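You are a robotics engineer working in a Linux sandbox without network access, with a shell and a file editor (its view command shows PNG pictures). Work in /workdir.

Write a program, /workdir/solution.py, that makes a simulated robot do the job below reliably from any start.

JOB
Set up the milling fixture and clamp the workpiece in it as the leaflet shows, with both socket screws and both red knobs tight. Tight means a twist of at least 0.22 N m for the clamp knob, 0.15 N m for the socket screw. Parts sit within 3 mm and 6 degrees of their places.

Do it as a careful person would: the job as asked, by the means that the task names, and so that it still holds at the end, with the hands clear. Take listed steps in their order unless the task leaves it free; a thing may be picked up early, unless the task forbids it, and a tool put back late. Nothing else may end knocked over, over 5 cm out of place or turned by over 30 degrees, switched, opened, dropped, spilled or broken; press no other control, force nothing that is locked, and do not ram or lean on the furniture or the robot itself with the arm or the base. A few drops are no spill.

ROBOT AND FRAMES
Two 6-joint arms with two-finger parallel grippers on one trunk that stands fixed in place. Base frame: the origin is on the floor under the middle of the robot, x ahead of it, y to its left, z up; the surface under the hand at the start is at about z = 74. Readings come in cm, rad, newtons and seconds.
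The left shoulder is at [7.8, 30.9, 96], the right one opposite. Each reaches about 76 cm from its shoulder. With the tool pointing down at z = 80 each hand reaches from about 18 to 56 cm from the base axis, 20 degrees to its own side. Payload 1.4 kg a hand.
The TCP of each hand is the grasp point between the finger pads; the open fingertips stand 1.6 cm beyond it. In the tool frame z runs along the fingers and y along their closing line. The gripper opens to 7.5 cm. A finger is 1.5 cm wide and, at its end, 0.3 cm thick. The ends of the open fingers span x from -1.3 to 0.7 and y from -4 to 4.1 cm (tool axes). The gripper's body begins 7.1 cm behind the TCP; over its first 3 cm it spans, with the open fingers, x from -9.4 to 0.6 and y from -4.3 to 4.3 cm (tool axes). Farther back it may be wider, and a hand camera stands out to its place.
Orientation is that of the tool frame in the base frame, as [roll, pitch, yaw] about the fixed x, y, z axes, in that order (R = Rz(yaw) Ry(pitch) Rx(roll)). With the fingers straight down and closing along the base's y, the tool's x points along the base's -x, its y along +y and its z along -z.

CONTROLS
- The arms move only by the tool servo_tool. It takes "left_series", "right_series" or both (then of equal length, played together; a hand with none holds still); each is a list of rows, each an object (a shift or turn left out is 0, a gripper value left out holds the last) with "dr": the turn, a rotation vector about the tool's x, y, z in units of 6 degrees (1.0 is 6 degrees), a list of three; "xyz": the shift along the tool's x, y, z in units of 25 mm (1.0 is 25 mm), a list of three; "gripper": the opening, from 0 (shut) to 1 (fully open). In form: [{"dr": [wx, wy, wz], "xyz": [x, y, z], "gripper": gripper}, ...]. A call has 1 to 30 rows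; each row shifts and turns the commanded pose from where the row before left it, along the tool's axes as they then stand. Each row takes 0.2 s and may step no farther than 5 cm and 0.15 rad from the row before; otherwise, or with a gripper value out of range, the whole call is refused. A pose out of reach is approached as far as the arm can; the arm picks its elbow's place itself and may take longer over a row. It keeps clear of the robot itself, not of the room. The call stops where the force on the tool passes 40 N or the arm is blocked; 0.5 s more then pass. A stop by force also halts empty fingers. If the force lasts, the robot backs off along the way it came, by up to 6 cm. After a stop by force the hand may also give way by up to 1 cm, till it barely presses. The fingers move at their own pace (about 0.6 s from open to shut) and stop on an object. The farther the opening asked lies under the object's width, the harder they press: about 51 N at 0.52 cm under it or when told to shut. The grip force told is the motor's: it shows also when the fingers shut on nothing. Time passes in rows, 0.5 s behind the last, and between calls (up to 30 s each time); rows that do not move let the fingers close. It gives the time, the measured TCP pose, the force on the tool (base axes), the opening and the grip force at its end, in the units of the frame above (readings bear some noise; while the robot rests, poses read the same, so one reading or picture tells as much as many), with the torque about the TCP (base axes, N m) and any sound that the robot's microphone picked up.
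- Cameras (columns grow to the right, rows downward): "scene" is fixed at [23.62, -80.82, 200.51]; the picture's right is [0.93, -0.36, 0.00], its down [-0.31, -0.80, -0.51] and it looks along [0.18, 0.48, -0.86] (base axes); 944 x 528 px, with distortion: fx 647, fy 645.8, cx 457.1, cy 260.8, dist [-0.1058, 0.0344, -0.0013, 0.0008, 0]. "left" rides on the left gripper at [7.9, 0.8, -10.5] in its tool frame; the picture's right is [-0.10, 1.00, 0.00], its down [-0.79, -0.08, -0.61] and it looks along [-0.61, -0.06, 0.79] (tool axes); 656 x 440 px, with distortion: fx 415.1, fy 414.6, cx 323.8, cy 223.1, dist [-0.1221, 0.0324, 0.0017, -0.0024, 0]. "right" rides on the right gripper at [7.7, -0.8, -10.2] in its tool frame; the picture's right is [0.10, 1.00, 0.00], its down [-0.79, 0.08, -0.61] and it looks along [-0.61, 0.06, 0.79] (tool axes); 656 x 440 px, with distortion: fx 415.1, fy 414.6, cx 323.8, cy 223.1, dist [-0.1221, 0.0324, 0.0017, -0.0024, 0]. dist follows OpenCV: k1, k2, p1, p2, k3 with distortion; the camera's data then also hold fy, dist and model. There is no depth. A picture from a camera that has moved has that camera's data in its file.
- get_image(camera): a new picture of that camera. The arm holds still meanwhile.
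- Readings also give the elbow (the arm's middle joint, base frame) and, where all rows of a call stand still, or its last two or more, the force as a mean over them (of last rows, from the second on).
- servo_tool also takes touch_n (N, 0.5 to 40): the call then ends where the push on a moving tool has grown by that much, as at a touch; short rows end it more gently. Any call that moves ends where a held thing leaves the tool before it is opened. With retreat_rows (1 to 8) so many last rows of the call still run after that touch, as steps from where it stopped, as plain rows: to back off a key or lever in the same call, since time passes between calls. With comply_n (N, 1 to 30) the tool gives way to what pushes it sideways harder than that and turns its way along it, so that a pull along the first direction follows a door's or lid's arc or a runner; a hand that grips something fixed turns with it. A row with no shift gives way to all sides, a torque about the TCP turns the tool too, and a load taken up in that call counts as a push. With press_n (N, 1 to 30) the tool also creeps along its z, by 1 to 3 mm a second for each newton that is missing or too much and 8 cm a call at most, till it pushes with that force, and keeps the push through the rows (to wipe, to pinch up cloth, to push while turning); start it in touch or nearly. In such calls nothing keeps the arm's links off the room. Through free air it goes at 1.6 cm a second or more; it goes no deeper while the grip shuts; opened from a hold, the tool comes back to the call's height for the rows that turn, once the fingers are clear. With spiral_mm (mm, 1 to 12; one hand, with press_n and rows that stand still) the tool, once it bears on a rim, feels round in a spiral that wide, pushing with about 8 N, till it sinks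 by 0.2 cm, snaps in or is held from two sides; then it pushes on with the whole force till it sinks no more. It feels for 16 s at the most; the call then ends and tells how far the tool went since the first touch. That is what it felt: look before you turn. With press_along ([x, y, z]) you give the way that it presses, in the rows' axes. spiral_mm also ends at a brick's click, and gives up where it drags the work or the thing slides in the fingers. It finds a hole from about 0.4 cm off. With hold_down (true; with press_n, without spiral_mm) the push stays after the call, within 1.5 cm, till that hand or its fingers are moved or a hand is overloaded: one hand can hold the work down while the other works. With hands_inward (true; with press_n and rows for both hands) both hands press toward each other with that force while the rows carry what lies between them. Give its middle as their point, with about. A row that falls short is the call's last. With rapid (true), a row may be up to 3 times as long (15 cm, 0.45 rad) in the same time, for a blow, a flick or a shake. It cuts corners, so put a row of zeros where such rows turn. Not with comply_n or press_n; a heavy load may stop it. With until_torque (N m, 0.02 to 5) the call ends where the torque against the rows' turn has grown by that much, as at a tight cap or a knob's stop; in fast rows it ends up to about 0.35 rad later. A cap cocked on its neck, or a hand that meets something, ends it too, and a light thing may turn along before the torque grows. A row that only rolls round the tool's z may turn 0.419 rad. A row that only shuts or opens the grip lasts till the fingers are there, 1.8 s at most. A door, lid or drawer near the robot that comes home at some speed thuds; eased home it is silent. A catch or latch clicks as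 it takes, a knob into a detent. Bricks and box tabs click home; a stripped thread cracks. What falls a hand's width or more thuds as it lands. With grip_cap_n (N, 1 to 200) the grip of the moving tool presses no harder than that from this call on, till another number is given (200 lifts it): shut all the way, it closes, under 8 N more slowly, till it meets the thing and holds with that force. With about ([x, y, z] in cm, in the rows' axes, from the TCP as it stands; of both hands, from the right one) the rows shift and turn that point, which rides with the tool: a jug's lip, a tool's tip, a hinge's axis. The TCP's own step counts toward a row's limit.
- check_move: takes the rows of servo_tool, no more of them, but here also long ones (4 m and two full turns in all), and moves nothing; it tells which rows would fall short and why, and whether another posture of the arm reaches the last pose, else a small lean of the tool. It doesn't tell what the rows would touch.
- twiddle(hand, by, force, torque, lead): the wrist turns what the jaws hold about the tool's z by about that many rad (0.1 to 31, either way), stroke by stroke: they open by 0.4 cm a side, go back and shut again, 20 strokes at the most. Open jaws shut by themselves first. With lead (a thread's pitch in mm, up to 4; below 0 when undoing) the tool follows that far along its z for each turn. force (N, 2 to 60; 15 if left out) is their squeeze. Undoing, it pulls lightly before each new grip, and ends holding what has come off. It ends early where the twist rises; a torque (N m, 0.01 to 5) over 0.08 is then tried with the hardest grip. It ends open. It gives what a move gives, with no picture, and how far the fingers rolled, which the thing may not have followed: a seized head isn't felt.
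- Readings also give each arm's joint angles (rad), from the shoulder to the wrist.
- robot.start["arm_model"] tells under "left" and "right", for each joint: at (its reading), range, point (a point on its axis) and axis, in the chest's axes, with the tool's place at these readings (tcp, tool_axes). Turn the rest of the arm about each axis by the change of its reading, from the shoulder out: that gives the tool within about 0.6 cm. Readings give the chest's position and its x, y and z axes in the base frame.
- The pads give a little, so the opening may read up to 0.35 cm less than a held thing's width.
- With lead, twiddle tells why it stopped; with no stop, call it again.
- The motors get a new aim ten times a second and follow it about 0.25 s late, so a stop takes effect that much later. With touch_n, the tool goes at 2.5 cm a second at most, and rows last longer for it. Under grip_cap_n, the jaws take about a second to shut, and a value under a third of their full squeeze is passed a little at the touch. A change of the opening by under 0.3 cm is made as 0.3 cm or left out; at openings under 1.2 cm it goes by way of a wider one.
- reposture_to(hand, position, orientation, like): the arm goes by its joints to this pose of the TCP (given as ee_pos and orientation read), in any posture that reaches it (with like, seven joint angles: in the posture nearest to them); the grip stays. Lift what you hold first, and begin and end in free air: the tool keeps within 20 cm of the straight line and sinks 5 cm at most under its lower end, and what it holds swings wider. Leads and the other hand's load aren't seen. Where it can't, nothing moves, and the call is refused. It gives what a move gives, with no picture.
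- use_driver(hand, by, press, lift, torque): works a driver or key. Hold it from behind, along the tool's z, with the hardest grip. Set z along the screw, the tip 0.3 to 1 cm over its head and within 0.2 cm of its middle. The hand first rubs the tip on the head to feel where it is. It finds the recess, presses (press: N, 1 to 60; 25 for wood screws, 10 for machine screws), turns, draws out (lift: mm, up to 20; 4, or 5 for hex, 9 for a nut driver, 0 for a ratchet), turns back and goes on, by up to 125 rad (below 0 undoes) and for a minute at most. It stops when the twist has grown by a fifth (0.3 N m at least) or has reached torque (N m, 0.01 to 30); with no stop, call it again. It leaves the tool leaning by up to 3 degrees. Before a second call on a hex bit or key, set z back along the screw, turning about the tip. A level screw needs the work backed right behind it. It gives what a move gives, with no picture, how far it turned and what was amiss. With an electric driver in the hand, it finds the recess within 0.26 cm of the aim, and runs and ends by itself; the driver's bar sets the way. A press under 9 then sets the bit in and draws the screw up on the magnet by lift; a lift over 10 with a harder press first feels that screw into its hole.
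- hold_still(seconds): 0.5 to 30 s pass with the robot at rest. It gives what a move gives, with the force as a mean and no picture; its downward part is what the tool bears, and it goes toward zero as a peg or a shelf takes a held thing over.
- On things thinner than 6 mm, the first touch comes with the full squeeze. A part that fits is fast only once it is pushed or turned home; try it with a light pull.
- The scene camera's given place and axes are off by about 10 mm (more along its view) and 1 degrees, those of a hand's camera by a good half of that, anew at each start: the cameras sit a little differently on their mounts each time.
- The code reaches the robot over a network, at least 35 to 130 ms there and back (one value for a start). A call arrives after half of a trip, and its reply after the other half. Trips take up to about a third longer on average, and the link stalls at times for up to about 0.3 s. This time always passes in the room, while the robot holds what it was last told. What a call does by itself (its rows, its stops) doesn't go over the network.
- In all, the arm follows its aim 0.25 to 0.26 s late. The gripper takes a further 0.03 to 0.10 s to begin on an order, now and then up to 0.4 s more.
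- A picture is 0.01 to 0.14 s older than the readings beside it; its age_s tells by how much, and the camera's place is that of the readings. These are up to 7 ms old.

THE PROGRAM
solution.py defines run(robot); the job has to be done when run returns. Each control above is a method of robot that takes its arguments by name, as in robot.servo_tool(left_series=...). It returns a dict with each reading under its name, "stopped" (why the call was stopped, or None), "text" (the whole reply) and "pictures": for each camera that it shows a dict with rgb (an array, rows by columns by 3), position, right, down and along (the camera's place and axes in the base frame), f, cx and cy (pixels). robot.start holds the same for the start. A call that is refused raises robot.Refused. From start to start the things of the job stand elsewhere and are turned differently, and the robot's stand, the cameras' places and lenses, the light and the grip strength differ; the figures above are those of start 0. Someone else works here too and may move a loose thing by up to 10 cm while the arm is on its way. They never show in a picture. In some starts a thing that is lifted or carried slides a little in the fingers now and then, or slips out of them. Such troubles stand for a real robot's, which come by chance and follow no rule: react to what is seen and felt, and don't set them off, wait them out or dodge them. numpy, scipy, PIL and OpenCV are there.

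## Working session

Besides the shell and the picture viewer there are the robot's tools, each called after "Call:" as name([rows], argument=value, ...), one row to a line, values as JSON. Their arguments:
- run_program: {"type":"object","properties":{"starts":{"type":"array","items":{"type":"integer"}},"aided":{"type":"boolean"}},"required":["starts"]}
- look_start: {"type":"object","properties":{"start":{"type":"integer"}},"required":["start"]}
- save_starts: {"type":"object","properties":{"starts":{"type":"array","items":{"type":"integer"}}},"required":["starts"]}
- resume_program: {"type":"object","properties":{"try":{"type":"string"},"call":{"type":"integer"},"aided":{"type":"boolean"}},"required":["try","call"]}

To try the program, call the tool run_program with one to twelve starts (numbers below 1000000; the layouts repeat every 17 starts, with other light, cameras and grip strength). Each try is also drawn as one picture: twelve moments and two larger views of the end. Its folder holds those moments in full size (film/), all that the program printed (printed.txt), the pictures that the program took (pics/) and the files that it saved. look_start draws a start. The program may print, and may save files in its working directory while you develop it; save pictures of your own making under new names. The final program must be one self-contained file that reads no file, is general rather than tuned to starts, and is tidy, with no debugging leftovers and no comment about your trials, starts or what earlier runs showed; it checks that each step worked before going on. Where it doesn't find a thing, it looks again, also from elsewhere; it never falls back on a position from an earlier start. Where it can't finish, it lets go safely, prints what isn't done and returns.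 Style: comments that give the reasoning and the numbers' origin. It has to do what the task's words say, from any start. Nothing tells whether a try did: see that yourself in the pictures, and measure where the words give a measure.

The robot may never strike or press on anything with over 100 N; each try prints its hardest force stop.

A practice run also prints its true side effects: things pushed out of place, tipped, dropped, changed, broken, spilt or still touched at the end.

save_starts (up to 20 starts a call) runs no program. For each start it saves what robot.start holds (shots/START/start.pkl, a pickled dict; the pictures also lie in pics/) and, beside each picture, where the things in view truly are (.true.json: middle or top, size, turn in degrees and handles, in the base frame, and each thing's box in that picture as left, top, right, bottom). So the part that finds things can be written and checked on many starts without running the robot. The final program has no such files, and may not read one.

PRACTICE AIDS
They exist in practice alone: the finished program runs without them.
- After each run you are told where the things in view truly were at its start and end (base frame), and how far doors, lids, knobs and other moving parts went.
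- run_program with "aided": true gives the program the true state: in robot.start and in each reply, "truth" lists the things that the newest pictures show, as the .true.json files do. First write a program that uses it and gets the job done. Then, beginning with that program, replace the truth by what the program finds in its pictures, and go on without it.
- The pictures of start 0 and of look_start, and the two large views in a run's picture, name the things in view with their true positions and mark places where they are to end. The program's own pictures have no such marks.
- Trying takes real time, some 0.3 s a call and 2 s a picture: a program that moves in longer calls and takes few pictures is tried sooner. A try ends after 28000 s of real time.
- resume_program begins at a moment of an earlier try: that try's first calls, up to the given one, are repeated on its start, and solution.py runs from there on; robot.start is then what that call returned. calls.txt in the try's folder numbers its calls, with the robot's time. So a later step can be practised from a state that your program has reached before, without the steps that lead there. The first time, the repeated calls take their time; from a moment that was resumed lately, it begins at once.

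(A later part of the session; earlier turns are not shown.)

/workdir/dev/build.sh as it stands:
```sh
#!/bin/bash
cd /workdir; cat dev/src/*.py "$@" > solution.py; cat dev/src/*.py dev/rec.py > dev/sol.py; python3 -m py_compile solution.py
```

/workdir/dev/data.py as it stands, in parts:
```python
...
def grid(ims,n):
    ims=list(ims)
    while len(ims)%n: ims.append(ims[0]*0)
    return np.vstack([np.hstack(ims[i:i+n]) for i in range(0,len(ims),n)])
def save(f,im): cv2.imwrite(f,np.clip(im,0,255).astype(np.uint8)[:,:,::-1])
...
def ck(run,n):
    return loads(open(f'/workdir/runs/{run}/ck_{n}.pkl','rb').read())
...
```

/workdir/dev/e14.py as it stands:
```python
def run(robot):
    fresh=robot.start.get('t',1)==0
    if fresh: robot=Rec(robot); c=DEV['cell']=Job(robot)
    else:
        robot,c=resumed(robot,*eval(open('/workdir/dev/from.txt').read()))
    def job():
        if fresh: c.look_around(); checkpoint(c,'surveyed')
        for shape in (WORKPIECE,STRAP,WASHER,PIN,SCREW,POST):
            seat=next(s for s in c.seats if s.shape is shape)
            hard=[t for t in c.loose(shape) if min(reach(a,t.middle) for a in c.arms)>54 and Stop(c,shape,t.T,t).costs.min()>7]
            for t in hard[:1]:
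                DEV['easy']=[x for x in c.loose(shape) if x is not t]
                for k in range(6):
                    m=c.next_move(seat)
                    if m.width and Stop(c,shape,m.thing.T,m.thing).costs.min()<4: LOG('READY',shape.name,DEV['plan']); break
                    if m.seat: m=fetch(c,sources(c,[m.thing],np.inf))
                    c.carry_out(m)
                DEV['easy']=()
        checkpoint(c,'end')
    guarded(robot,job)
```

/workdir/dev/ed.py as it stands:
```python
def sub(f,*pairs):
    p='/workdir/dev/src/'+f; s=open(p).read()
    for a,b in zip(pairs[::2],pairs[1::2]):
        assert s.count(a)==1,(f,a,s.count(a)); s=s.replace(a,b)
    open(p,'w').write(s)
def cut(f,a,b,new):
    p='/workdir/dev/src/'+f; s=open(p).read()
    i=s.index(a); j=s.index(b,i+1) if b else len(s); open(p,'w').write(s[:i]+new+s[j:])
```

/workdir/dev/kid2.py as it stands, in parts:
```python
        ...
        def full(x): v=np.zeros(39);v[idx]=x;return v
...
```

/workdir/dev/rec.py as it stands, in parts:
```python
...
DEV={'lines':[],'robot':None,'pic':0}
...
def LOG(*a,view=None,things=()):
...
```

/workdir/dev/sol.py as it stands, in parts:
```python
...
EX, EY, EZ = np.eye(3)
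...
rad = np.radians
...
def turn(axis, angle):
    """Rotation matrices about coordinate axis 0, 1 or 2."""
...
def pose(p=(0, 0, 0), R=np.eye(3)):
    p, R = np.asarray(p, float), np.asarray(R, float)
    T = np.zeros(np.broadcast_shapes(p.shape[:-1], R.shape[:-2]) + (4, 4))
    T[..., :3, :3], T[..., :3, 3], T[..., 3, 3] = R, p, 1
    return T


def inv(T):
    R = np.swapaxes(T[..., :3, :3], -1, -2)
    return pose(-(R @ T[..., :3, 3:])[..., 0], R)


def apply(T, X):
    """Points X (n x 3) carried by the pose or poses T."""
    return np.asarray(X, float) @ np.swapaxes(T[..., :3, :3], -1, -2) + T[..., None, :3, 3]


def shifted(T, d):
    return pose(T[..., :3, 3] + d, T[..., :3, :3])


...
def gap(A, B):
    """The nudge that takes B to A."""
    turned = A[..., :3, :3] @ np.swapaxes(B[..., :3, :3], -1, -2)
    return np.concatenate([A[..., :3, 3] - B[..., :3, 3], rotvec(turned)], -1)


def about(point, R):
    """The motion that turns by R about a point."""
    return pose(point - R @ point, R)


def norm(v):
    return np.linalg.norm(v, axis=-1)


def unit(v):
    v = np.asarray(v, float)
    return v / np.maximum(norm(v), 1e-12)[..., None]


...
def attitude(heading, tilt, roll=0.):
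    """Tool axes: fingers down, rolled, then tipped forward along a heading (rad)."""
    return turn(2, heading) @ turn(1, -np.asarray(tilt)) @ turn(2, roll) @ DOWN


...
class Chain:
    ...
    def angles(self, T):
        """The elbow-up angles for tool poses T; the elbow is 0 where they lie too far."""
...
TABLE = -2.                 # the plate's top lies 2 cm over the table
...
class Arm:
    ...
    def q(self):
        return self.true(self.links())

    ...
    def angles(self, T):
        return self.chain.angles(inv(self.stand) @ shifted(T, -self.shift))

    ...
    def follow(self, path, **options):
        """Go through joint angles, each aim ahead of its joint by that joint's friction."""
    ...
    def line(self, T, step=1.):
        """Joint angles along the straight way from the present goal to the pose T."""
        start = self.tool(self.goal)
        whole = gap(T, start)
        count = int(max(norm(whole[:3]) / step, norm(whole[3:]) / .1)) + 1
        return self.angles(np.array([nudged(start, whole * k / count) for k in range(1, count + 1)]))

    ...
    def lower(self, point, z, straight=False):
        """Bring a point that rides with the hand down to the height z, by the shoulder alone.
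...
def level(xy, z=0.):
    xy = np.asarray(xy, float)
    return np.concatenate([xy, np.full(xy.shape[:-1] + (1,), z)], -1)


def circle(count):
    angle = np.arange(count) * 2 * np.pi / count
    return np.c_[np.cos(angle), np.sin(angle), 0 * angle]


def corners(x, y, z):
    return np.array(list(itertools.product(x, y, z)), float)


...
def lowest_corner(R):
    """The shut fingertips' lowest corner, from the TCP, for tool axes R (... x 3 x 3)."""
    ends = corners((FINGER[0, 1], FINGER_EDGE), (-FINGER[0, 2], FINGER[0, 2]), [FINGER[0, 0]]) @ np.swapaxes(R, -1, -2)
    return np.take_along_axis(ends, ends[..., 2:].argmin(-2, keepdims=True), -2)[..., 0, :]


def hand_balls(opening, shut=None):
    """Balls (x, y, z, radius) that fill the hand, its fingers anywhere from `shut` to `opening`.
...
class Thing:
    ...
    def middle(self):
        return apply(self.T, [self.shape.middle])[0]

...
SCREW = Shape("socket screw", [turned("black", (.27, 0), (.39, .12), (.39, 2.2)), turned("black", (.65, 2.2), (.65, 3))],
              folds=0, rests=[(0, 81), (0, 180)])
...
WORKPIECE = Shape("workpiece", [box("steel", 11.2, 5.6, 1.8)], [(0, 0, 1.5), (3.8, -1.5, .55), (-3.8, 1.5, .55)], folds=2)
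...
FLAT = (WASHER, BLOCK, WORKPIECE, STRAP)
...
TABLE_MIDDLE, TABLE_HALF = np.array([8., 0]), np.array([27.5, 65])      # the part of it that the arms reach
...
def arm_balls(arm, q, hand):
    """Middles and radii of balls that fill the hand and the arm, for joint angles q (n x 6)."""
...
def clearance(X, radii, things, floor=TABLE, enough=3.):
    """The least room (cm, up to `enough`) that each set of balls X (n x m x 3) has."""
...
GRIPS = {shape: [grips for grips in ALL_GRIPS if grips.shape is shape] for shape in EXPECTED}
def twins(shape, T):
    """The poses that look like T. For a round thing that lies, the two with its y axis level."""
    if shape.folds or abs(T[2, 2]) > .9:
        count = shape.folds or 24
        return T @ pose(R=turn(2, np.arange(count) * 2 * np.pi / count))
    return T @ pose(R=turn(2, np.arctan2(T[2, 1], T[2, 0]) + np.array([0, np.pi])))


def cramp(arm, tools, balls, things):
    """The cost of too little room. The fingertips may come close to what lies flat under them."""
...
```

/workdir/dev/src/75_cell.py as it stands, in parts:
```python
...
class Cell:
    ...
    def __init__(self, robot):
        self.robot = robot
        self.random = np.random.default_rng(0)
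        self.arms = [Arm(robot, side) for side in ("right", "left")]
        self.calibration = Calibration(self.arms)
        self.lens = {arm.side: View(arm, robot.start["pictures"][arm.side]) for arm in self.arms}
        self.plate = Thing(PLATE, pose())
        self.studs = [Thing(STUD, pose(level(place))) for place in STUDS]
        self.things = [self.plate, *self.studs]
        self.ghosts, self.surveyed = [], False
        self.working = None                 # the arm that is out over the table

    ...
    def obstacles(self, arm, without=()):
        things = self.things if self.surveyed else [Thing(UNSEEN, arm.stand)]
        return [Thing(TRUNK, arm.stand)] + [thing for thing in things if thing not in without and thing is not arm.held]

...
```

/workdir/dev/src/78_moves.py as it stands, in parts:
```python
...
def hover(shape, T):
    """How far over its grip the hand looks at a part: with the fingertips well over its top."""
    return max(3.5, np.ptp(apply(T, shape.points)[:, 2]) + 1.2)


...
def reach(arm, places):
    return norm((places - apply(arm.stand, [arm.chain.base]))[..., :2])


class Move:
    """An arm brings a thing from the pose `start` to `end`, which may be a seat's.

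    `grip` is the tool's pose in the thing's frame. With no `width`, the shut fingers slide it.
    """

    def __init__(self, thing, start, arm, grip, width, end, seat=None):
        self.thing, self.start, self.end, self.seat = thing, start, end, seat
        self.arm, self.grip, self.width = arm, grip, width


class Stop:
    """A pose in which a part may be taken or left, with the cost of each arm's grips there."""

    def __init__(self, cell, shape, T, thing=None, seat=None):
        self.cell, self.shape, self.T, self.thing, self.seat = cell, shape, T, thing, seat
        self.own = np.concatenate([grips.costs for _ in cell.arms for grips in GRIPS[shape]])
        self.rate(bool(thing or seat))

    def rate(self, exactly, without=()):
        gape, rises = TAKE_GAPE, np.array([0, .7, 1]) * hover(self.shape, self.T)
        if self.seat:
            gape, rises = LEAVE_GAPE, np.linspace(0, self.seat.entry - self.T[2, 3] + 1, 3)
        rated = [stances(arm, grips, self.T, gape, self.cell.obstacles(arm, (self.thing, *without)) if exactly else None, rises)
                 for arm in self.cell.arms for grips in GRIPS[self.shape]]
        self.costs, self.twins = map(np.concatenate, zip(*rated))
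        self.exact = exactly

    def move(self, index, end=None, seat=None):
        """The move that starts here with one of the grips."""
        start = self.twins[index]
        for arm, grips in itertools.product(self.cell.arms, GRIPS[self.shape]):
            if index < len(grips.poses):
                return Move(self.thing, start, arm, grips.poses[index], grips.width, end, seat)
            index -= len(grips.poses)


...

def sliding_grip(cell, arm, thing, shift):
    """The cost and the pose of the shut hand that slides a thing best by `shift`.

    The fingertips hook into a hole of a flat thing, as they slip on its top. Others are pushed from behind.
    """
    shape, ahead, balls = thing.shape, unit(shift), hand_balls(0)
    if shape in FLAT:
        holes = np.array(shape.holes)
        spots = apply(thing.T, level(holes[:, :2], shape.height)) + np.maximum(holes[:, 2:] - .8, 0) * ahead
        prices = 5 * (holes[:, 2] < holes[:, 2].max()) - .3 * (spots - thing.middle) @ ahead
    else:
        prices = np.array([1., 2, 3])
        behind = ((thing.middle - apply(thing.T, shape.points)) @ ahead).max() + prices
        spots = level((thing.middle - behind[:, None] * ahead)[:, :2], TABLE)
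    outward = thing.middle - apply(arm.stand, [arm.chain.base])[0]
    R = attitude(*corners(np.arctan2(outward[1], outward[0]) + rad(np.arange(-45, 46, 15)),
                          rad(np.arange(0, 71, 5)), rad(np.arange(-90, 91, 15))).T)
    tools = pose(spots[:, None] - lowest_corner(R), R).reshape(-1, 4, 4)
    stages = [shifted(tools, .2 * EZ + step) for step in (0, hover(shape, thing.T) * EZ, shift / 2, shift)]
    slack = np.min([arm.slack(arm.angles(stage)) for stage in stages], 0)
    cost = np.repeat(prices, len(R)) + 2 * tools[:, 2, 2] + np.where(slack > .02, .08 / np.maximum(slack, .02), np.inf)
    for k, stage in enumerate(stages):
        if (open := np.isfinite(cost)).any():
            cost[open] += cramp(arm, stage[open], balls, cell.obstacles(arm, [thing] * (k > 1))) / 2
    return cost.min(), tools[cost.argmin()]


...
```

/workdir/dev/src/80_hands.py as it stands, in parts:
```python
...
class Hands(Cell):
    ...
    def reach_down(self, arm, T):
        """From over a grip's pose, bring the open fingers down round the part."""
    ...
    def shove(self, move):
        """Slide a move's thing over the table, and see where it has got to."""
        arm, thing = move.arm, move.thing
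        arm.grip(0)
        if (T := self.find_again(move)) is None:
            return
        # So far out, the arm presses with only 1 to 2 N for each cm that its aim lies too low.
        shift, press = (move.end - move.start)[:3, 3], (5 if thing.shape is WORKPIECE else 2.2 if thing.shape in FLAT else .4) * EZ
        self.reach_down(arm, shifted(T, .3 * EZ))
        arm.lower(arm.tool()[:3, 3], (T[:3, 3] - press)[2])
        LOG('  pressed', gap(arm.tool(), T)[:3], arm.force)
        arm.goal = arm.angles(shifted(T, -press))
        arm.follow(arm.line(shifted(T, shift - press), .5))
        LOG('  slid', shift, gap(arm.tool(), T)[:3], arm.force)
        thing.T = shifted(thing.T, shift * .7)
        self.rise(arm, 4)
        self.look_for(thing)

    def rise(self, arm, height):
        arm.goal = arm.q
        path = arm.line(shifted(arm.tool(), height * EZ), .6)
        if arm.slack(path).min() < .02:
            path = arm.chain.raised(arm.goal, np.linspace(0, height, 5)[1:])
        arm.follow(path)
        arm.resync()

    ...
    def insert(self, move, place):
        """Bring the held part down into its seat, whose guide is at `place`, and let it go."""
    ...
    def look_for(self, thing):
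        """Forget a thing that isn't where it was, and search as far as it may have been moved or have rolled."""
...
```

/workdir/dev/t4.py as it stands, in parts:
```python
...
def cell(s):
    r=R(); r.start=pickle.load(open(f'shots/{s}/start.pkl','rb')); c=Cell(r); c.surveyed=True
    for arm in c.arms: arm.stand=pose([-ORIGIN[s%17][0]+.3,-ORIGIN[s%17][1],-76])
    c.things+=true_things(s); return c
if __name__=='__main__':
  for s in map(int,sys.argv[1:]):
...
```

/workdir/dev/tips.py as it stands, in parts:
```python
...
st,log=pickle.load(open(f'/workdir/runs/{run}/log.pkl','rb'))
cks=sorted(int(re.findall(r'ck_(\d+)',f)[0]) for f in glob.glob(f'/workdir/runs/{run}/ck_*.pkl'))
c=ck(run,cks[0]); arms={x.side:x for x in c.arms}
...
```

```bash
cd /workdir && sed -n 120,240p dev/src/40_shapes.py; cat dev/src/70_plan.py; sed -n 55,99p dev/src/10_chain.py
```

```text
    return Piece(colour, corners(x, y, z))


def box(colour, length, width, height):
    return block(colour, (-length / 2, length / 2), (-width / 2, width / 2), (0, height))


class Shape:
    """A kind of thing, the right way up, with the origin in the middle of its underside.

    `holes` are (x, y, radius), right through. `folds` is how many turned copies look the
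    same; 0 for a round thing. `rests` are the (roll, pitch) in degrees at which it can lie.
    """

    def __init__(self, name, pieces, holes=(), folds=1, rests=(), colour=None):
        self.name, self.pieces, self.holes, self.folds = name, pieces, holes, folds
        self.rests = [turn(1, rad(pitch)) @ turn(0, rad(roll)) for roll, pitch in ((0, 0), *rests)]
        self.colour = colour or pieces[-1].colour
        self.points = np.vstack([piece.points for piece in pieces])
        self.middle = (self.points.min(0) + self.points.max(0)) / 2
        self.radius = norm(self.points - self.middle).max()
        self.height = self.points[:, 2].max()
        ring = circle(20)
        rims = [np.c_[[x, y, z] + r * ring, np.cross(EZ, ring) * r * np.pi / 10, np.tile(np.r_[up, up], (20, 1))]
                for x, y, r in holes for z, up in ((self.height, EZ), (0, -EZ))]
        # Bare steel mirrors the table and hardly shows: beside a coloured piece its edges count half.
        faint = lambda piece: np.repeat([1, .5 if piece.colour == "steel" != self.colour else 1, 1, 1], 3)
        self.edges = np.vstack([piece.edges * faint(piece) for piece in pieces] + rims)
        # Some points all over its outside, for the clearance when it is carried.
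        self.skin = self.edges[np.unique(np.round(self.edges[:, :3] / .7), axis=0, return_index=True)[1], :3]

    def resting(self, R, place):
        """The pose with the axes R whose middle is over `place` and whose lowest point is at its height."""
        T = pose(place - R @ self.middle, R)
        return shifted(T, EZ * (place[2] - apply(T, self.points)[:, 2].min()))

    def attitudes(self, step=10, rests=None):
        """The different ways it can lie, every so many degrees."""
        for rest in rests or self.rests:
            span = 360 if abs(rest[2, 2]) < .99 else 360 / self.folds if self.folds else 1
            yield from turn(2, rad(np.arange(0, span, step))) @ rest

    def outline(self, eye):
        """The edges that show from a point: outlines, creases over 35 degrees and holes' rims."""
        X, first, second = self.edges[:, :3], self.edges[:, 6:9], self.edges[:, 9:]
        a, b = ((eye - X) * first).sum(1) > 0, ((eye - X) * second).sum(1) > 0
        bend = (first * second).sum(1)
        edges = self.edges[(a != b) | (a & ((bend < .82) | (bend > .9999)))]
        for piece in self.pieces if len(self.pieces) > 1 else ():
            edges = edges[~piece.hides(eye, edges[:, :3])]
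        return edges


class Thing:
    def __init__(self, shape, T):
        self.shape, self.T = shape, T

    @property
    def middle(self):
        return apply(self.T, [self.shape.middle])[0]

    def distance(self, X):
        X = apply(inv(self.T), X)
        return np.min([piece.distance(X) for piece in self.shape.pieces], axis=0)

    def hides(self, eye, X):
        eye, X = apply(inv(self.T), [eye])[0], apply(inv(self.T), X)
        return np.any([piece.hides(eye, X) for piece in self.shape.pieces], axis=0)


def peg(name, colour, top, *more):
    """The pins, buttons, posts and the ball all have the same shank and the same collar."""
    return Shape(name, [turned("steel", (.42, 0), (.5, .08), (.5, 1.2)), turned(colour, (.8, 1.2), (.8, top)), *more],
                 folds=0, rests=[(0, 90)] + [(0, 180)] * (not more), colour=colour)


BUTTON = peg("rest button", "black", 2.4)
POST = peg("heel post", "blue", 4.2)
PIN = peg("shoulder pin", "yellow", 2.4, turned("yellow", (.49, 2.4), (.49, 3.3), (.42, 3.6), (.27, 3.9)))
BALL = peg("tooling ball", "steel", 2.4, turned("steel", (.3, 2.4), (.3, 3.1)),
           turned("steel", *[(.6 * np.sin(a), 3.6 - .6 * np.cos(a)) for a in np.linspace(.4, 2.95, 7)]))
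SCREW = Shape("socket screw", [turned("black", (.27, 0), (.39, .12), (.39, 2.2)), turned("black", (.65, 2.2), (.65, 3))],
              folds=0, rests=[(0, 81), (0, 180)])
WASHER = Shape("washer", [turned("yellow", (1.1, 0), (1.1, .8))], [(0, 0, .47)], folds=0)
LOBES = circle(48) * (1.65 + .15 * np.cos(np.arange(48) * np.pi / 4))[:, None]
KNOB = Shape("clamp knob", [turned("steel", (.9, 0), (.9, 1.1)),
                            Piece("red", np.vstack([size * LOBES + z * EZ for size, z in
                                                    ((.92, 1.1), (1, 1.23), (1, 2.2), (.9, 2.4))]), True)],
             folds=6, rests=[(0, 180), (90, 0)])
# A convex piece spans the hollows between the lobes; no edge is to be seen there.
KNOB.edges = KNOB.edges[(np.cos(6 * np.arctan2(*KNOB.edges[:, 1::-1].T)) > -.1) | (norm(KNOB.edges[:, :2]) < 1)]
BLOCK = Shape("setting block", [box("yellow", 6, 2.4, 1.6)], [(-1.8, 0, .5), (1.8, 0, .5)], folds=2, rests=[(90, 0)])
WORKPIECE = Shape("workpiece", [box("steel", 11.2, 5.6, 1.8)], [(0, 0, 1.5), (3.8, -1.5, .55), (-3.8, 1.5, .55)], folds=2)
STRAP = Shape("strap clamp", [Piece("black", np.vstack([corners((-4.1, 3.5), (-1.2, 1.2), (0, .6)),     # nose at +x
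                                                        corners((-4.1, 2.3), (-1.2, 1.2), [1.2])]))],
              [(0, 0, .53)])
FLAT = (WASHER, BLOCK, WORKPIECE, STRAP)

# Things that are only in the way.
PLUG_BLOCK = Shape("plug block", [box("wood", 18, 8.8, 2)], folds=2)
KEY_BLOCK = Shape("key block", [box("wood", 17, 5, 3)], folds=2)
KEY = Shape("hex key", [turned("steel", (.35, 0), (.35, 8.2)), block("yellow", (-3.6, 3.6), (-.9, .9), (8.2, 10))], folds=2)
LEAFLET = Shape("leaflet", [Piece("paper", np.vstack([corners((0, 20), (-21.5, 21.5), [0]),     # from its foot
                                                      corners((12, 14), (-21.5, 21.5), [27])]))])
PLATE = Shape("plate", [block("plate", PLATE_X, PLATE_Y, (TABLE, 0)),
                        block("plate", PLATE_X, (-15, 15), (TABLE, TABLE + .6))])
STUD = Shape("stud", [turned("steel", (.4, 0), (.4, STUD_RIM), (.3, STUD_TOP))])
TRUNK = Shape("trunk", [block("black", (-15, 18.5), (-44, 44), (0, 91)),    # in the base frame
                        block("black", (-15, 6), (-7, 7), (0, 170))])
HAND = Shape("hand", [block("black", (-9.4, 1), (-6, 6), (-21, 1.6)), block("black", (0, 10), (-2, 2), (-14, -10))])
# Until it has been looked at, all up to 14 cm over the table or over 62 cm ahead counts as taken.
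UNSEEN = Shape("unseen", [block("black", (18, 120), (-120, 120), (0, 88)),
                          block("black", (62, 120), (-120, 120), (0, 170))])


# --------------------------------------------------------------------------- keeping clear

def arm_balls(arm, q, hand):
    """Middles and radii of balls that fill the hand and the arm, for joint angles q (n x 6)."""
    joints = apply(arm.stand, arm.chain.joints(q))
    share = np.array([0, .25, .5, .75, 1])[:, None]
    forearm = joints[:, 1:2] * (1 - share) + joints[:, 2:3] * share
    return (np.concatenate([apply(arm.tool(q), hand[:, :3]), forearm], 1),
            np.r_[hand[:, 3], [5.] * len(share)])


def clearance(X, radii, things, floor=TABLE, enough=3.):
    """The least room (cm, up to `enough`) that each set of balls X (n x m x 3) has."""
    room = np.minimum((X[..., 2] - radii).min(1) - floor, enough)
    reach = radii + enough
    low, high = (X - reach[:, None]).min((0, 1)), (X + reach[:, None]).max((0, 1))
    under = X[..., 2] - reach
    for thing in things:
        points = apply(thing.T, thing.shape.points)
        a, b = points.min(0), points.max(0)
        if (a < high).all() and (b > low).all():
            i, j = np.nonzero((under < b[2]) & (abs(X[..., 0] - (a[0] + b[0]) / 2) < reach + (b[0] - a[0]) / 2)
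                              & (abs(X[..., 1] - (a[1] + b[1]) / 2) < reach + (b[1] - a[1]) / 2))
            np.minimum.at(room, i, thing.distance(X[i, j]) - radii[j])
    return room


def route(arm, start, goal, room_at, margin=1.5):
    """Joint angles from start to goal: up, across no higher than need be, and down; or None.

    `room_at(q)` gives the clearance. Near the two ends the way may be as tight as they are.
    """
    span = max(abs(goal - start).max() / .1, norm(arm.tool(goal)[:3, 3] - arm.tool(start)[:3, 3]) / 1.5)
    share = np.linspace(0, 1, int(span) + 2)
    level_way = start + share[:, None] * (goal - start)
    ends = room_at(level_way[[0, -1]]) - .1
    needed = np.minimum(margin, np.minimum(ends[0] + .4 * share * span, ends[1] + .4 * (1 - share) * span))
    rises = np.r_[np.arange(-9, 12, 1.5), 12:31:3]
    grid = arm.chain.raised(level_way[:, None], rises)
    free = room_at(grid.reshape(-1, 6)).reshape(grid.shape[:2]) >= needed[:, None]
    free &= (arm.slack(grid) > .03) | (rises >= 0)
    # The cheapest chain of free cells; within a column it may climb while the cells are free.
    cost, came = np.where(rises == 0, 0, np.inf), []
    for column in free:
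        stretch = np.where(column, np.cumsum(~column), np.nan)
        total = np.where(stretch[:, None] == stretch, cost + .3 * abs(rises[:, None] - rises), np.inf)
        cost = total.min(1) + .5 * rises
        came.append(total.argmin(1))
    chain = [list(rises).index(0)]
    if np.isinf(cost[chain[0]]):
        return None
    for before in came[::-1]:
        chain.insert(0, before[chain[0]])
    height = arm.tool(level_way)[:, 2, 3]
    z = height + np.maximum(rises[chain[:-1]], rises[chain[1:]])
    z = np.minimum(np.maximum.accumulate(z), np.maximum.accumulate(z[::-1])[::-1])     # no dips
    way = arm.chain.raised(level_way, z - height)
    up, down = (arm.chain.raised(level_way[k], np.linspace(0, z[k] - height[k], int((z[k] - height[k]) / 1.5) + 2))
                for k in (0, -1))
    if ((room_at(way) < needed - .3).any() or arm.slack(way).min() < min(arm.slack(level_way).min(), .02) - .005
            or any(room_at(leg).min() < min(end, margin) - .15 for leg, end in zip((up, down), ends))):
        return None
    return np.vstack([up[1:], thinned(way), down[::-1][1:]])


def thinned(path, tolerance=.006):
    """The path without the points that lie about on the way between their neighbours."""
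    if len(path) < 3:
        return path[1:]
    off = abs(path - np.linspace(path[0], path[-1], len(path))).max(1)
    worst = off.argmax()
    if off[worst] < tolerance:
        return path[-1:]
    return np.vstack([thinned(path[:worst + 1], tolerance), thinned(path[worst:], tolerance)])


        """The angles with the hand `rise` cm higher; drawn in or tipped where they must be."""
        _, upper, fore, _ = self.lengths
        out = upper * np.sin(q[..., 1]) + fore * np.sin(q[..., 1] + q[..., 2])
        up = upper * np.cos(q[..., 1]) + fore * np.cos(q[..., 1] + q[..., 2]) + rise
        bend = np.clip((out ** 2 + up ** 2 - upper ** 2 - fore ** 2) / (2 * upper * fore), -.9, 1)
        elbow = np.maximum(np.arccos(bend), np.minimum(q[..., 2], .3))
        along, across = upper + fore * np.cos(elbow), fore * np.sin(elbow)
        shoulder = np.arccos(np.clip(up / np.hypot(along, across), -1, 1)) - np.arctan2(across, along)
        pitch = np.clip(q[..., 1:4].sum(-1) - shoulder - elbow, np.minimum(q[..., 3], self.low[3] + .1),
                        np.maximum(q[..., 3], self.high[3] - .1))
        q = np.array(np.broadcast_to(q, elbow.shape + (6,)))
        q[..., 1:4] = np.stack([shoulder, elbow, pitch], -1)
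        return q

    def slack(self, q):
        """How far the joint nearest to its end still is from it (rad).

        The reach that the elbow has left goes with the square of its angle.
        """
        return np.minimum(np.minimum(q - self.low, self.high - q).min(-1), (q[..., 2] ** 2 - .04) / 2)

    def axes(self, q):
        """A point on each joint's axis, and its direction."""
        P = self.joints(q)
        plane = turn(2, q[0]) @ turn(1, q[1:4].sum() - np.pi)
        return (np.array([self.base, P[0], P[1], P[2], P[3], P[3]]),
                np.array([EZ, plane[:, 1], plane[:, 1], plane[:, 1], plane[:, 0],
                          (plane @ turn(0, q[4]))[:, 2]]))

    def jacobian(self, q, point):
        """Speed of a point of the hand (cm) and its turning, for each joint's speed."""
        at, along = self.axes(q)
        return np.vstack([np.cross(along, point - at).T, along.T])

    def levers(self, q):
        """How far the arm's weight hangs out beyond each pitch joint (m); it loads the gears."""
        lean = np.cumsum(q[..., 1:4], -1)
        reach = self.lengths[1:] * np.sin(lean) / 100
        hand = reach[..., 2] * (1 + 1.3 * np.cos(q[..., 4]))
        zero = 0 * hand
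        return np.stack([zero, 1.4 * reach[..., 0] + reach[..., 1] + .6 * hand,
                         reach[..., 1] + .6 * hand, .6 * hand,
                         .06 * np.sin(q[..., 4]) * np.cos(lean[..., 2]), zero], -1)
```

```bash
cd /workdir
python3 - <<'E'
import sys; sys.path.insert(0,'dev')
from ed import *
cut('78_moves.py','def sliding_grip(',None,'''def stretch(cell, shape, T):
    """How far out a wrist has to be, at the least, to grip a part with the hand leaning up to 50 degrees."""
    tools = np.concatenate([(twins(shape, T)[:, None] @ grips.poses[::7]).reshape(-1, 4, 4) for grips in GRIPS[shape]])
    wrists = apply(tools[(tools[:, 2, 2] < -.64) & (abs(tools[:, 2, 1]) < .1)], [[0, 0, -20]])
    return min(reach(arm, wrists).min() for arm in cell.arms)


def dragged(thing, point, way, facing=None):
    """A thing's poses, cm by cm, while a point of it is taken straight along `way`.

    The table's friction acts near its rim, so it swings round like a trailer. On a side
    with the inward normal `facing`, a finger slips once its push slants by 35 degrees.
    """
    poses = [thing.T]
    for travelled in range(14):
        lever = level((point + travelled * way - apply(poses[-1], [thing.shape.middle])[0])[:2])
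        swing = np.cross(lever, way)[2] / ((.8 * thing.shape.radius) ** 2 + lever @ lever)
        if facing is not None:
            if unit(way - swing * np.cross(EZ, lever)) @ facing < .82:
                break
            facing = turn(2, swing) @ facing
        poses.append(shifted(about(point + travelled * way, turn(2, swing)) @ poses[-1], way))
    return poses


def shoves(thing):
    """Ways to slide a thing: price, spots for the fingertips, direction, pressure (cm) and the thing's poses.

    Pushing from behind is the surest. What is too far for that is hooked by its largest hole; so far
    out, the arm presses with only 1 to 2 N for each cm that its aim lies too low.
    """
    shape, points = thing.shape, apply(thing.T, thing.shape.points)
    sides = ConvexHull(points[:, :2]).equations
    for way in circle(24):
        for x, y, radius in shape.holes[:1] if shape in FLAT else ():
            point = apply(thing.T, [[x, y, shape.height]]) + max(radius - .8, 0) * way
            yield 3, point, way, 5 if shape is WORKPIECE else 2.2, dragged(thing, point[0], way)
        across = np.cross(EZ, way)
        for share in (-.6, 0, .6) if shape.radius > 3 else (0,):
            start = level(thing.middle[:2], TABLE) + share * ((points - thing.middle) @ across).max() * across
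            slopes = np.minimum(sides[:, :2] @ way[:2], -1e-9)
            depths = np.where(slopes < -1e-6, -sides @ [*start[:2], 1] / slopes, -np.inf)
            point, facing = start + depths.max() * way, -level(sides[depths.argmax(), :2])
            yield 0, point - np.outer([1, 1.7, 2.5], way), way, 0, dragged(thing, point, way, facing if shape.radius > 3 else None)


def sliding_grip(cell, arm, thing, spots, ends):
    """The cost, first pose and stroke of the shut hand whose tips go best from one of the spots to its end."""
    outward = thing.middle - apply(arm.stand, [arm.chain.base])[0]
    R = attitude(*corners(np.arctan2(outward[1], outward[0]) + rad(np.arange(-45, 46, 15)),
                          rad(np.arange(0, 71, 5)), rad(np.arange(-90, 91, 15))).T)
    tools, strokes = pose(spots[:, None] - lowest_corner(R), R).reshape(-1, 4, 4), np.repeat(ends - spots, len(R), 0)
    stages = [shifted(tools, .2 * EZ + step) for step in (0, hover(thing.shape, thing.T) * EZ, strokes / 2, strokes)]
    slack = np.min([arm.slack(arm.angles(stage)) for stage in stages], 0)
    cost = .5 * norm(strokes) - .5 * norm(strokes[0]) + 2 + 2 * tools[:, 2, 2] + np.where(slack > .02, .08 / np.maximum(slack, .02), np.inf)
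    for k, stage in enumerate(stages):
        if (open := np.isfinite(cost)).any():
            cost[open] += cramp(arm, stage[open], hand_balls(0), cell.obstacles(arm, [thing] * (k > 1))) / 2
    return cost.min(), tools[cost.argmin()], strokes[cost.argmin()]


def slide_plan(cell, thing):
    """A move that slides or turns a part on the table so that it is easier to take, or None."""
    shape, things, options = thing.shape, cell.obstacles(cell.arms[0], [thing]), []
    for price, spots, way, press, poses in shoves(thing):
        X = apply(np.array(poses), shape.skin[::3])
        room = np.minimum(clearance(X, np.zeros(X.shape[1]), things, -np.inf, 4), (TABLE_HALF - abs(X[..., :2] - TABLE_MIDDLE)).min((1, 2)) - 5)
        free = np.cumprod(room >= np.minimum(room[0] + .15 * np.arange(len(room)) - .3, 1.2)).sum() - 1
        for length in {min(length, free) for length in (5, 9, 14) if free > (6 if press else 3) and length > 5 * bool(press)}:
            been = sum(norm(gap(poses[length], T) * [1, 1, 0, 8, 8, 8]) < 3 for T in cell.slid_from)
            rating = price + .4 * max(stretch(cell, shape, poses[length]), 38) - .4 * room[length] + .05 * length + 3 * been
            options.append((rating, spots, spots[0] + (length + .5) * way, press, poses[length]))
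    moves = []
    for rating, spots, end, press, T in sorted(options, key=lambda option: option[0]):
        if len(moves) > 25 or any(total < rating + 3 for total, _ in moves):
            break
        for arm in cell.arms:
            cost, tool, stroke = sliding_grip(cell, arm, thing, spots, end)
            if np.isfinite(cost):
                ease = min(Stop(cell, shape, T, thing).costs.min(), 10)
                moves.append((rating + cost + ease, Slide(thing, arm, tool, T, stroke, press)))
    DEV['plan'] = 'slide %.1f' % min([m[0] for m in moves], default=0)
    return min(moves, key=lambda option: option[0], default=(0, None))[1]
''')
sub('78_moves.py','''    """An arm brings a thing from the pose `start` to `end`, which may be a seat's.

    `grip` is the tool's pose in the thing's frame. With no `width`, the shut fingers slide it.
    """
''','''    """An arm brings a thing from the pose `start` to `end`, which may be a seat's.

    `grip` is the tool's pose in the thing's frame, `width` the thing's between the fingers.
    """
''','''class Stop:''','''class Slide(Move):
    """The shut fingers slide a thing by a `stroke` over the table, their aim `press` cm too low."""

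    def __init__(self, thing, arm, tool, end, stroke, press):
        super().__init__(thing, thing.T, arm, inv(thing.T) @ tool, 0, end)
        self.stroke, self.press = stroke, press


class Stop:''')
sub('75_cell.py','''        self.ghosts, self.surveyed = [], False
''','''        self.ghosts, self.slid_from, self.surveyed = [], [], False
''')
cut('80_hands.py','        # So far out, the arm presses','        self.rise(arm, 4)\n        self.look_for(thing)','''        self.slid_from.append(thing.T)
        self.reach_down(arm, shifted(T, .3 * EZ))
        low = shifted(T, -move.press * EZ)
        if move.press:
            arm.lower(arm.tool()[:3, 3], low[2, 3])
        LOG('  pressed', gap(arm.tool(), T)[:3], arm.force)
        arm.goal = arm.angles(low)
        arm.follow(arm.line(shifted(low, move.stroke + unit(move.stroke) * move.press / 2), .5))
        LOG('  slid', move.stroke, gap(arm.tool(), T)[:3], arm.force, 'want', move.end[:2, 3], np.degrees(gap(move.end, move.start)[5]))
        thing.T = move.end
''')
E
sed -n '/def shove/,/def rise/p' dev/src/80_hands.py; grep -n "TABLE_MIDDLE, TABLE_HALF =" -B2 -A2 dev/src/*.py; cat dev/ed.py
cat > dev/t20.py <<'E'
import sys; sys.path.insert(0,'dev')
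from data import *
import glob,time
def surveyed(s):
    for d in sorted(glob.glob('/workdir/runs/0[23]*_start*'),reverse=True):
        if int(d.split('start')[1])%17==s and int(d.split('/')[-1][:3])>=28:
            f=glob.glob(d+'/ck_*.pkl')
            if f:
                n=min(int(x.split('_')[-1][:-4]) for x in f)
                if n<200:
                    c=ck(d.split('/')[-1],n); c.slid_from=[]; c.__dict__.setdefault('ghosts',[]); return c
def draw(c,extra=(),txt=''):
    im=np.full((330,560,3),255,np.uint8); px=lambda X:np.c_[280-X[:,1]*4,165-(X[:,0]-2)*4].astype(np.int32)
    for a in c.arms:
        b=px(apply(a.stand,[a.chain.base]))[0]
        for r in (50,70): cv2.circle(im,tuple(map(int,b)),r*4,(200,200,255),1)
    for t,col in [(t,(0,0,0)) for t in c.things]+list(extra):
        for p in t.shape.pieces: cv2.polylines(im,[cv2.convexHull(px(apply(t.T,p.points)))],True,col,1)
    cv2.putText(im,txt,(5,20),0,.6,(0,0,255),1); return im
if __name__=='__main__':
  ims=[]
  for s in map(int,sys.argv[1:]):
    c=surveyed(s)
    if c is None: print(s,'none'); continue
    extra=[]; lines=[]
    for t in [t for t in c.things if t.shape in GRIPS and t.shape in [x.shape for x in c.seats]]:
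        if min(reach(a,t.middle) for a in c.arms)<48: continue
        T0=t.T
        for k in range(6):
            cost=Stop(c,t.shape,t.T,t).costs.min()
            if cost<7+k: break
            t0=time.time(); m=slide_plan(c,t)
            if m is None: print(s,t.shape.name,'NONE',t.middle[:2].round()); break
            T=m.start@m.grip
            print(s,t.shape.name,'cost %.1f str %.0f'%(cost,stretch(c,t.shape,t.T)),t.middle[:2].round(),m.arm.side,'press',m.press,m.stroke[:2].round(),'turn %.0f lean %.0f'%(np.degrees(gap(m.end,m.start)[5]),np.degrees(np.arccos(-T[2,2]))),DEV['plan'],'%.0fs'%(time.time()-t0))
            lines.append(T[:3,3]-lowest_corner(T[:3,:3])*-1+np.outer([0,1],m.stroke))
            c.slid_from.append(t.T); t.T=m.end; extra.append((Thing(t.shape,t.T),(255,0,0)))
        if k: print('   -> cost %.1f'%cost)
        t.T=T0
    im=draw(c,extra,str(s))
    for l in lines: cv2.polylines(im,[np.c_[280-l[:,1]*4,165-(l[:,0]-2)*4].astype(np.int32)],False,(0,160,0),1)
    ims.append(im)
  save('v/a.png',grid(ims,2))
E
dev/build.sh dev/rec.py dev/e14.py; python3 dev/t20.py 8 12 3 0 14 16
```

```text
    def shove(self, move):
        """Slide a move's thing over the table, and see where it has got to."""
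        arm, thing = move.arm, move.thing
        arm.grip(0)
        if (T := self.find_again(move)) is None:
            return
        self.slid_from.append(thing.T)
        self.reach_down(arm, shifted(T, .3 * EZ))
        low = shifted(T, -move.press * EZ)
        if move.press:
            arm.lower(arm.tool()[:3, 3], low[2, 3])
        LOG('  pressed', gap(arm.tool(), T)[:3], arm.force)
        arm.goal = arm.angles(low)
        arm.follow(arm.line(shifted(low, move.stroke + unit(move.stroke) * move.press / 2), .5))
        LOG('  slid', move.stroke, gap(arm.tool(), T)[:3], arm.force, 'want', move.end[:2, 3], np.degrees(gap(move.end, move.start)[5]))
        thing.T = move.end
        self.rise(arm, 4)
        self.look_for(thing)

    def rise(self, arm, height):
dev/src/60_find.py-1-# --------------------------------------------------------------------------- finding things on the table
dev/src/60_find.py-2-
dev/src/60_find.py:3:TABLE_MIDDLE, TABLE_HALF = np.array([8., 0]), np.array([27.5, 65])      # the part of it that the arms reach
dev/src/60_find.py-4-EXPECTED = {PLUG_BLOCK: 1, KEY_BLOCK: 1, KEY: 1, KNOB: 2, POST: 2, BLOCK: 1, PIN: 2, WASHER: 2,
dev/src/60_find.py-5-            STRAP: 2, BUTTON: 2, SCREW: 2, WORKPIECE: 1, BALL: 1}
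def sub(f,*pairs):
    p='/workdir/dev/src/'+f; s=open(p).read()
    for a,b in zip(pairs[::2],pairs[1::2]):
        assert s.count(a)==1,(f,a,s.count(a)); s=s.replace(a,b)
    open(p,'w').write(s)
def cut(f,a,b,new):
    p='/workdir/dev/src/'+f; s=open(p).read()
    i=s.index(a); j=s.index(b,i+1) if b else len(s); open(p,'w').write(s[:i]+new+s[j:])
8 strap clamp cost inf str 54 [ 19. -14.] right press 0 [-5.  3.] turn -41 lean 35 slide 16.8 0s
   -> cost 0.5
8 socket screw cost inf str 51 [ 20. -32.] right press 0 [-3. 13.] turn -0 lean 55 slide 24.0 5s
   -> cost 0.6
12 strap clamp cost inf str 55 [  4. -44.] right press 0 [-4. -7.] turn 42 lean 30 slide 17.6 0s
   -> cost 0.5
12 socket screw NONE [ 19. -40.]
12 workpiece cost inf str 73 [27. 22.] left press 5 [-13.  -7.] turn 0 lean 60 slide 39.4 2s
12 workpiece cost inf str 61 [14. 15.] left press 0 [ 0. 14.] turn -47 lean 45 slide 32.6 4s
12 workpiece cost inf str 53 [18. 25.] left press 0 [-9. -9.] turn -43 lean 50 slide 19.5 1s
   -> cost 0.3
3 strap clamp cost inf str 52 [ 18. -15.] right press 0 [-4.  7.] turn 33 lean 50 slide 21.7 1s
   -> cost 1.1
3 workpiece cost inf str 67 [22. 12.] left press 0 [-4. -6.] turn 27 lean 50 slide 33.8 4s
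3 workpiece cost inf str 58 [21.  7.] left press 5 [-7. 13.] turn -0 lean 55 slide 25.2 1s
   -> cost 1.4
0 socket screw cost inf str 40 [ 13. -32.] right press 0 [ 0. 14.] turn 0 lean 35 slide 17.0 0s
   -> cost 0.4
0 workpiece cost 7.1 str 51 [16. 15.] left press 5 [ -0. -14.] turn 0 lean 45 slide 23.6 1s
   -> cost 1.0
14 shoulder pin cost inf str 56 [20.  7.] left press 0 [ 0. 10.] turn 0 lean 60 slide 36.0 2s
   -> cost 7.8
16 clamp knob cost inf str 54 [ 26. -26.] right press 0 [-8. 13.] turn 0 lean 50 slide 22.6 2s
   -> cost 1.8
16 washer cost inf str 50 [20.  1.] right press 0 [-7. 13.] turn 0 lean 50 slide 17.8 0s
   -> cost 0.8
```

View /workdir/v/a.png

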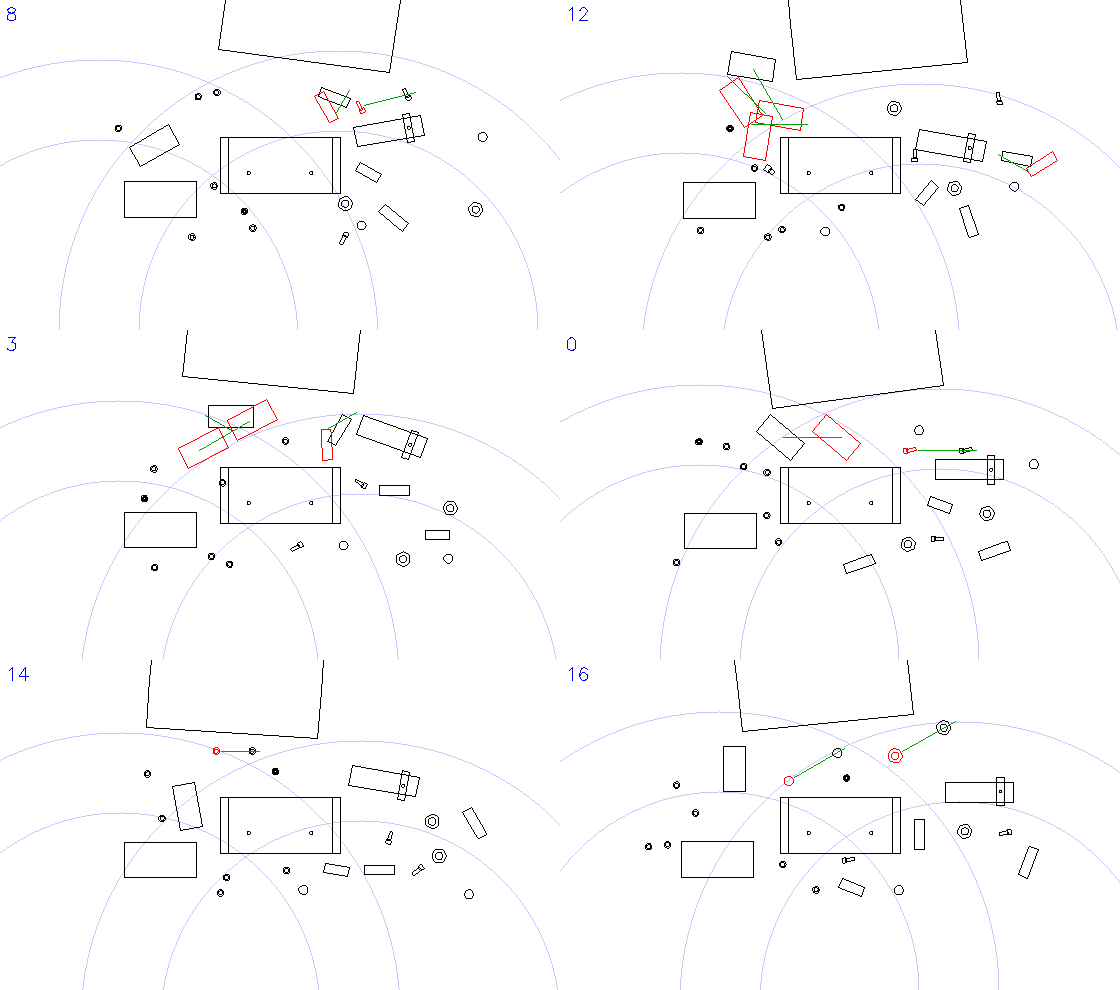

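```bash
cd /workdir && cat > dev/t21.py <<'E'
import sys; sys.path.insert(0,'dev')
from t20 import *
c=surveyed(12); t=max([t for t in c.things if t.shape is SCREW],key=lambda t:t.middle[0]); arm=c.arms[0]
print(t.middle, reach(arm,t.middle), [(x.shape.name,x.middle.round(1)) for x in c.things if norm(x.middle-t.middle)<22], apply(arm.stand,[arm.chain.base]), arm.chain.low, arm.chain.high, arm.chain.lengths)
outward = t.middle - apply(arm.stand, [arm.chain.base])[0]
A=corners(np.arange(-45, 46, 5), np.arange(0, 86, 3), np.arange(-135, 136, 15))
R = attitude(np.arctan2(outward[1], outward[0]) + rad(A[:,0]), rad(A[:,1]), rad(A[:,2]))
for d in ((0,0),(0,2),(0,-2),(2.5,0),(0,-6),(-3,-5)):
    tools=pose(level(t.middle[:2]+d,TABLE+.2)-lowest_corner(R),R); q=arm.angles(tools); sl=arm.slack(q); ok=sl>.02
    X,r=arm_balls(arm,q[ok],hand_balls(0)); body=np.r_[hand_balls(0)[:,2]<.9,np.ones(5,bool)]
    room=clearance(X[:,body],r[body],c.obstacles(arm,[t]),TABLE,3)
    cr=cramp(arm,tools[ok],hand_balls(0),c.obstacles(arm,[t]))
    print(d,ok.sum(),'finite',np.isfinite(cr).sum())
    for k in (-room).argsort()[:3]: print('    ',A[ok][k],'room %.2f slack %.2f cramp %.1f'%(room[k],sl[ok][k],cr[k]))
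E
python3 dev/t21.py
```

```text
[ 18.63 -39.73  -1.4 ] [69.1] [('key block', array([  6.8, -27.8,  -0.5])), ('hex key', array([  6.2, -32.4,   3.5])), ('strap clamp', array([  3.6, -44.2,  -1.4])), ('socket screw', array([ 18.6, -39.7,  -1.4]))] [[-47.64 -20.12  19.94]] [-2.58 -1.54  0.15 -1.3  -1.54 -2.06] [3.02 2.06 2.81 1.78 1.54 2.06] [ 2.   26.4  25.23  7.4 ]
(0, 0) 3063 finite 15
     [   5.   39. -105.] room 0.76 slack 0.03 cramp 0.5
     [  10.   39. -120.] room 0.62 slack 0.04 cramp 0.6
     [   5.   39. -120.] room 0.62 slack 0.05 cramp 0.6
(0, 2) 3270 finite 6
     [  15.   39. -120.] room 0.62 slack 0.04 cramp 0.6
     [  10.   39. -120.] room 0.38 slack 0.10 cramp 1.6
     [  20.   42. -120.] room 0.33 slack 0.04 cramp 1.8
(0, -2) 2854 finite 52
     [45. 51. 75.] room 0.79 slack 0.02 cramp 0.4
     [ -10.   39. -105.] room 0.76 slack 0.05 cramp 0.5
     [  -5.   39. -105.] room 0.76 slack 0.04 cramp 0.5
(2.5, 0) 2151 finite 23
     [-10.  45. -90.] room 0.83 slack 0.03 cramp 0.5
     [   0.   45. -105.] room 0.67 slack 0.02 cramp 0.5
     [-10.  48. -90.] room 0.65 slack 0.10 cramp 0.6
(0, -6) 2312 finite 193
     [-25.  48. -75.] room 0.83 slack 0.08 cramp 0.4
     [-20.  48. -75.] room 0.83 slack 0.08 cramp 0.4
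     [15. 48. 75.] room 0.83 slack 0.08 cramp 0.4
(-3, -5) 3502 finite 281
     [10. 42. 45.] room 0.95 slack 0.03 cramp 0.3
     [30. 39. 75.] room 0.93 slack 0.06 cramp 0.4
     [-40.  39. -75.] room 0.93 slack 0.05 cramp 0.4
```

```bash
cd /workdir && python3 - <<'E'
import sys; sys.path.insert(0,'dev')
from ed import *
sub('78_moves.py','''np.arange(-45, 46, 15)),
                          rad(np.arange(0, 71, 5)), rad(np.arange(-90, 91, 15))).T)''','''np.arange(-48, 49, 12)),
                          rad(np.r_[0:30:10, 30:66:4]), rad(np.arange(-120, 121, 15))).T)''',
'''        for length in {min(length, free) for length in (5, 9, 14) if free > (6 if press else 3) and length > 5 * bool(press)}:
''','''        lengths = (8, 14) if press else (3, 6, 9, 14)        # a hook needs some way to take hold
        for length in {min(length, free) for length in lengths if free >= lengths[0]}:
''')
E
dev/build.sh dev/rec.py dev/e14.py; python3 dev/t20.py 12 8 1 11 5 2
```

```text
12 strap clamp cost inf str 55 [  4. -44.] right press 0 [-4. -7.] turn 42 lean 30 slide 17.6 0s
   -> cost 0.5
12 socket screw cost inf str 55 [ 19. -40.] right press 0 [1. 4.] turn 0 lean 42 slide 36.0 6s
12 socket screw NONE [ 19. -37.]
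   -> cost inf
12 workpiece cost inf str 73 [27. 22.] left press 5 [-13.  -7.] turn 0 lean 62 slide 39.4 3s
12 workpiece cost inf str 61 [14. 15.] left press 0 [ 0. 14.] turn -47 lean 42 slide 32.7 5s
12 workpiece cost inf str 53 [18. 25.] left press 0 [-10. -10.] turn -43 lean 54 slide 19.2 1s
   -> cost 0.3
8 strap clamp cost inf str 54 [ 19. -14.] right press 0 [-5.  3.] turn -41 lean 34 slide 16.8 0s
   -> cost 0.5
8 socket screw cost inf str 51 [ 20. -32.] right press 0 [-3. 13.] turn -0 lean 38 slide 23.4 9s
   -> cost 0.6
1 socket screw cost inf str 47 [ 21. -41.] right press 0 [-13.  -8.] turn 0 lean 34 slide 16.9 0s
   -> cost 0.3
```

```bash
cd /workdir && python3 - <<'E'
import sys; sys.path.insert(0,'dev')
from ed import *
cut('78_moves.py','def stretch(','def dragged(','''def remoteness(cell, shape, T, things):
    """A rating of how hard a part is to get at, which also holds where it can't be gripped.

    It counts how far out the wrist has to be, with the hand leaning up to 50 degrees, and
    how deep other things stand in the cone that the leaning hand fills.
    """
    tools = np.concatenate([(twins(shape, T)[:, None] @ grips.poses[::7]).reshape(-1, 4, 4) for grips in GRIPS[shape]])
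    wrists = apply(tools[(tools[:, 2, 2] < -.64) & (abs(tools[:, 2, 1]) < .1)], [[0, 0, -20]])
    far, arm = min(((reach(arm, wrists).min(), arm) for arm in cell.arms), key=lambda x: x[0])
    back, lengths = unit(level(apply(arm.stand, [arm.chain.base])[0, :2] - T[:2, 3])), np.arange(4, 17, 2)
    cone = T[:3, 3] + np.outer(lengths, unit(back + EZ))
    return .4 * max(far, 38) - clearance(cone[None], .5 * lengths, things, -np.inf, 0)[0]


''')
sub('78_moves.py','.4 * max(stretch(cell, shape, poses[length]), 38)','remoteness(cell, shape, poses[length], things)')
E
sed -i "s/'cost %.1f str %.0f'%(cost,stretch(c,t.shape,t.T))/'cost %.1f'%cost/" dev/t20.py
dev/build.sh dev/rec.py dev/e14.py; python3 dev/t20.py 12 8 3 0 16
```

```text
12 strap clamp cost inf [  4. -44.] right press 0 [-4. -7.] turn 42 lean 30 slide 17.6 1s
   -> cost 0.5
12 socket screw cost inf [ 19. -40.] right press 0 [3. 1.] turn 0 lean 58 slide 41.4 6s
12 socket screw cost inf [ 22. -39.] right press 0 [1. 3.] turn 0 lean 50 slide 42.6 4s
12 socket screw NONE [ 22. -36.]
   -> cost inf
12 workpiece cost inf [27. 22.] left press 5 [-7. 13.] turn 0 lean 62 slide 39.9 3s
12 workpiece cost inf [20. 34.] left press 0 [-11.   3.] turn -46 lean 46 slide 21.5 0s
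   -> cost 0.6
8 strap clamp cost inf [ 19. -14.] right press 0 [-5.  3.] turn -41 lean 34 slide 17.6 0s
   -> cost 0.5
8 socket screw cost inf [ 20. -32.] right press 0 [-3. 13.] turn -0 lean 38 slide 24.3 4s
   -> cost 0.6
3 strap clamp cost inf [ 18. -15.] right press 0 [-3. -3.] turn 25 lean 42 slide 21.2 1s
   -> cost 1.5
3 workpiece cost inf [22. 12.] left press 0 [-4. -6.] turn 27 lean 54 slide 33.8 5s
3 workpiece cost inf [21.  7.] left press 5 [-7. 13.] turn -0 lean 58 slide 25.2 2s
   -> cost 1.4
0 socket screw cost inf [ 13. -32.] right press 0 [ 0. 14.] turn 0 lean 34 slide 16.9 0s
   -> cost 0.4
0 workpiece cost 7.1 [16. 15.] left press 5 [ 0. -8.] turn 0 lean 38 slide 24.7 3s
   -> cost 1.8
16 clamp knob cost inf [ 26. -26.] right press 0 [-11.  11.] turn 0 lean 50 slide 22.4 2s
   -> cost 0.9
16 washer cost inf [20.  1.] right press 0 [-7. 13.] turn 0 lean 50 slide 18.3 0s
   -> cost 0.8
```

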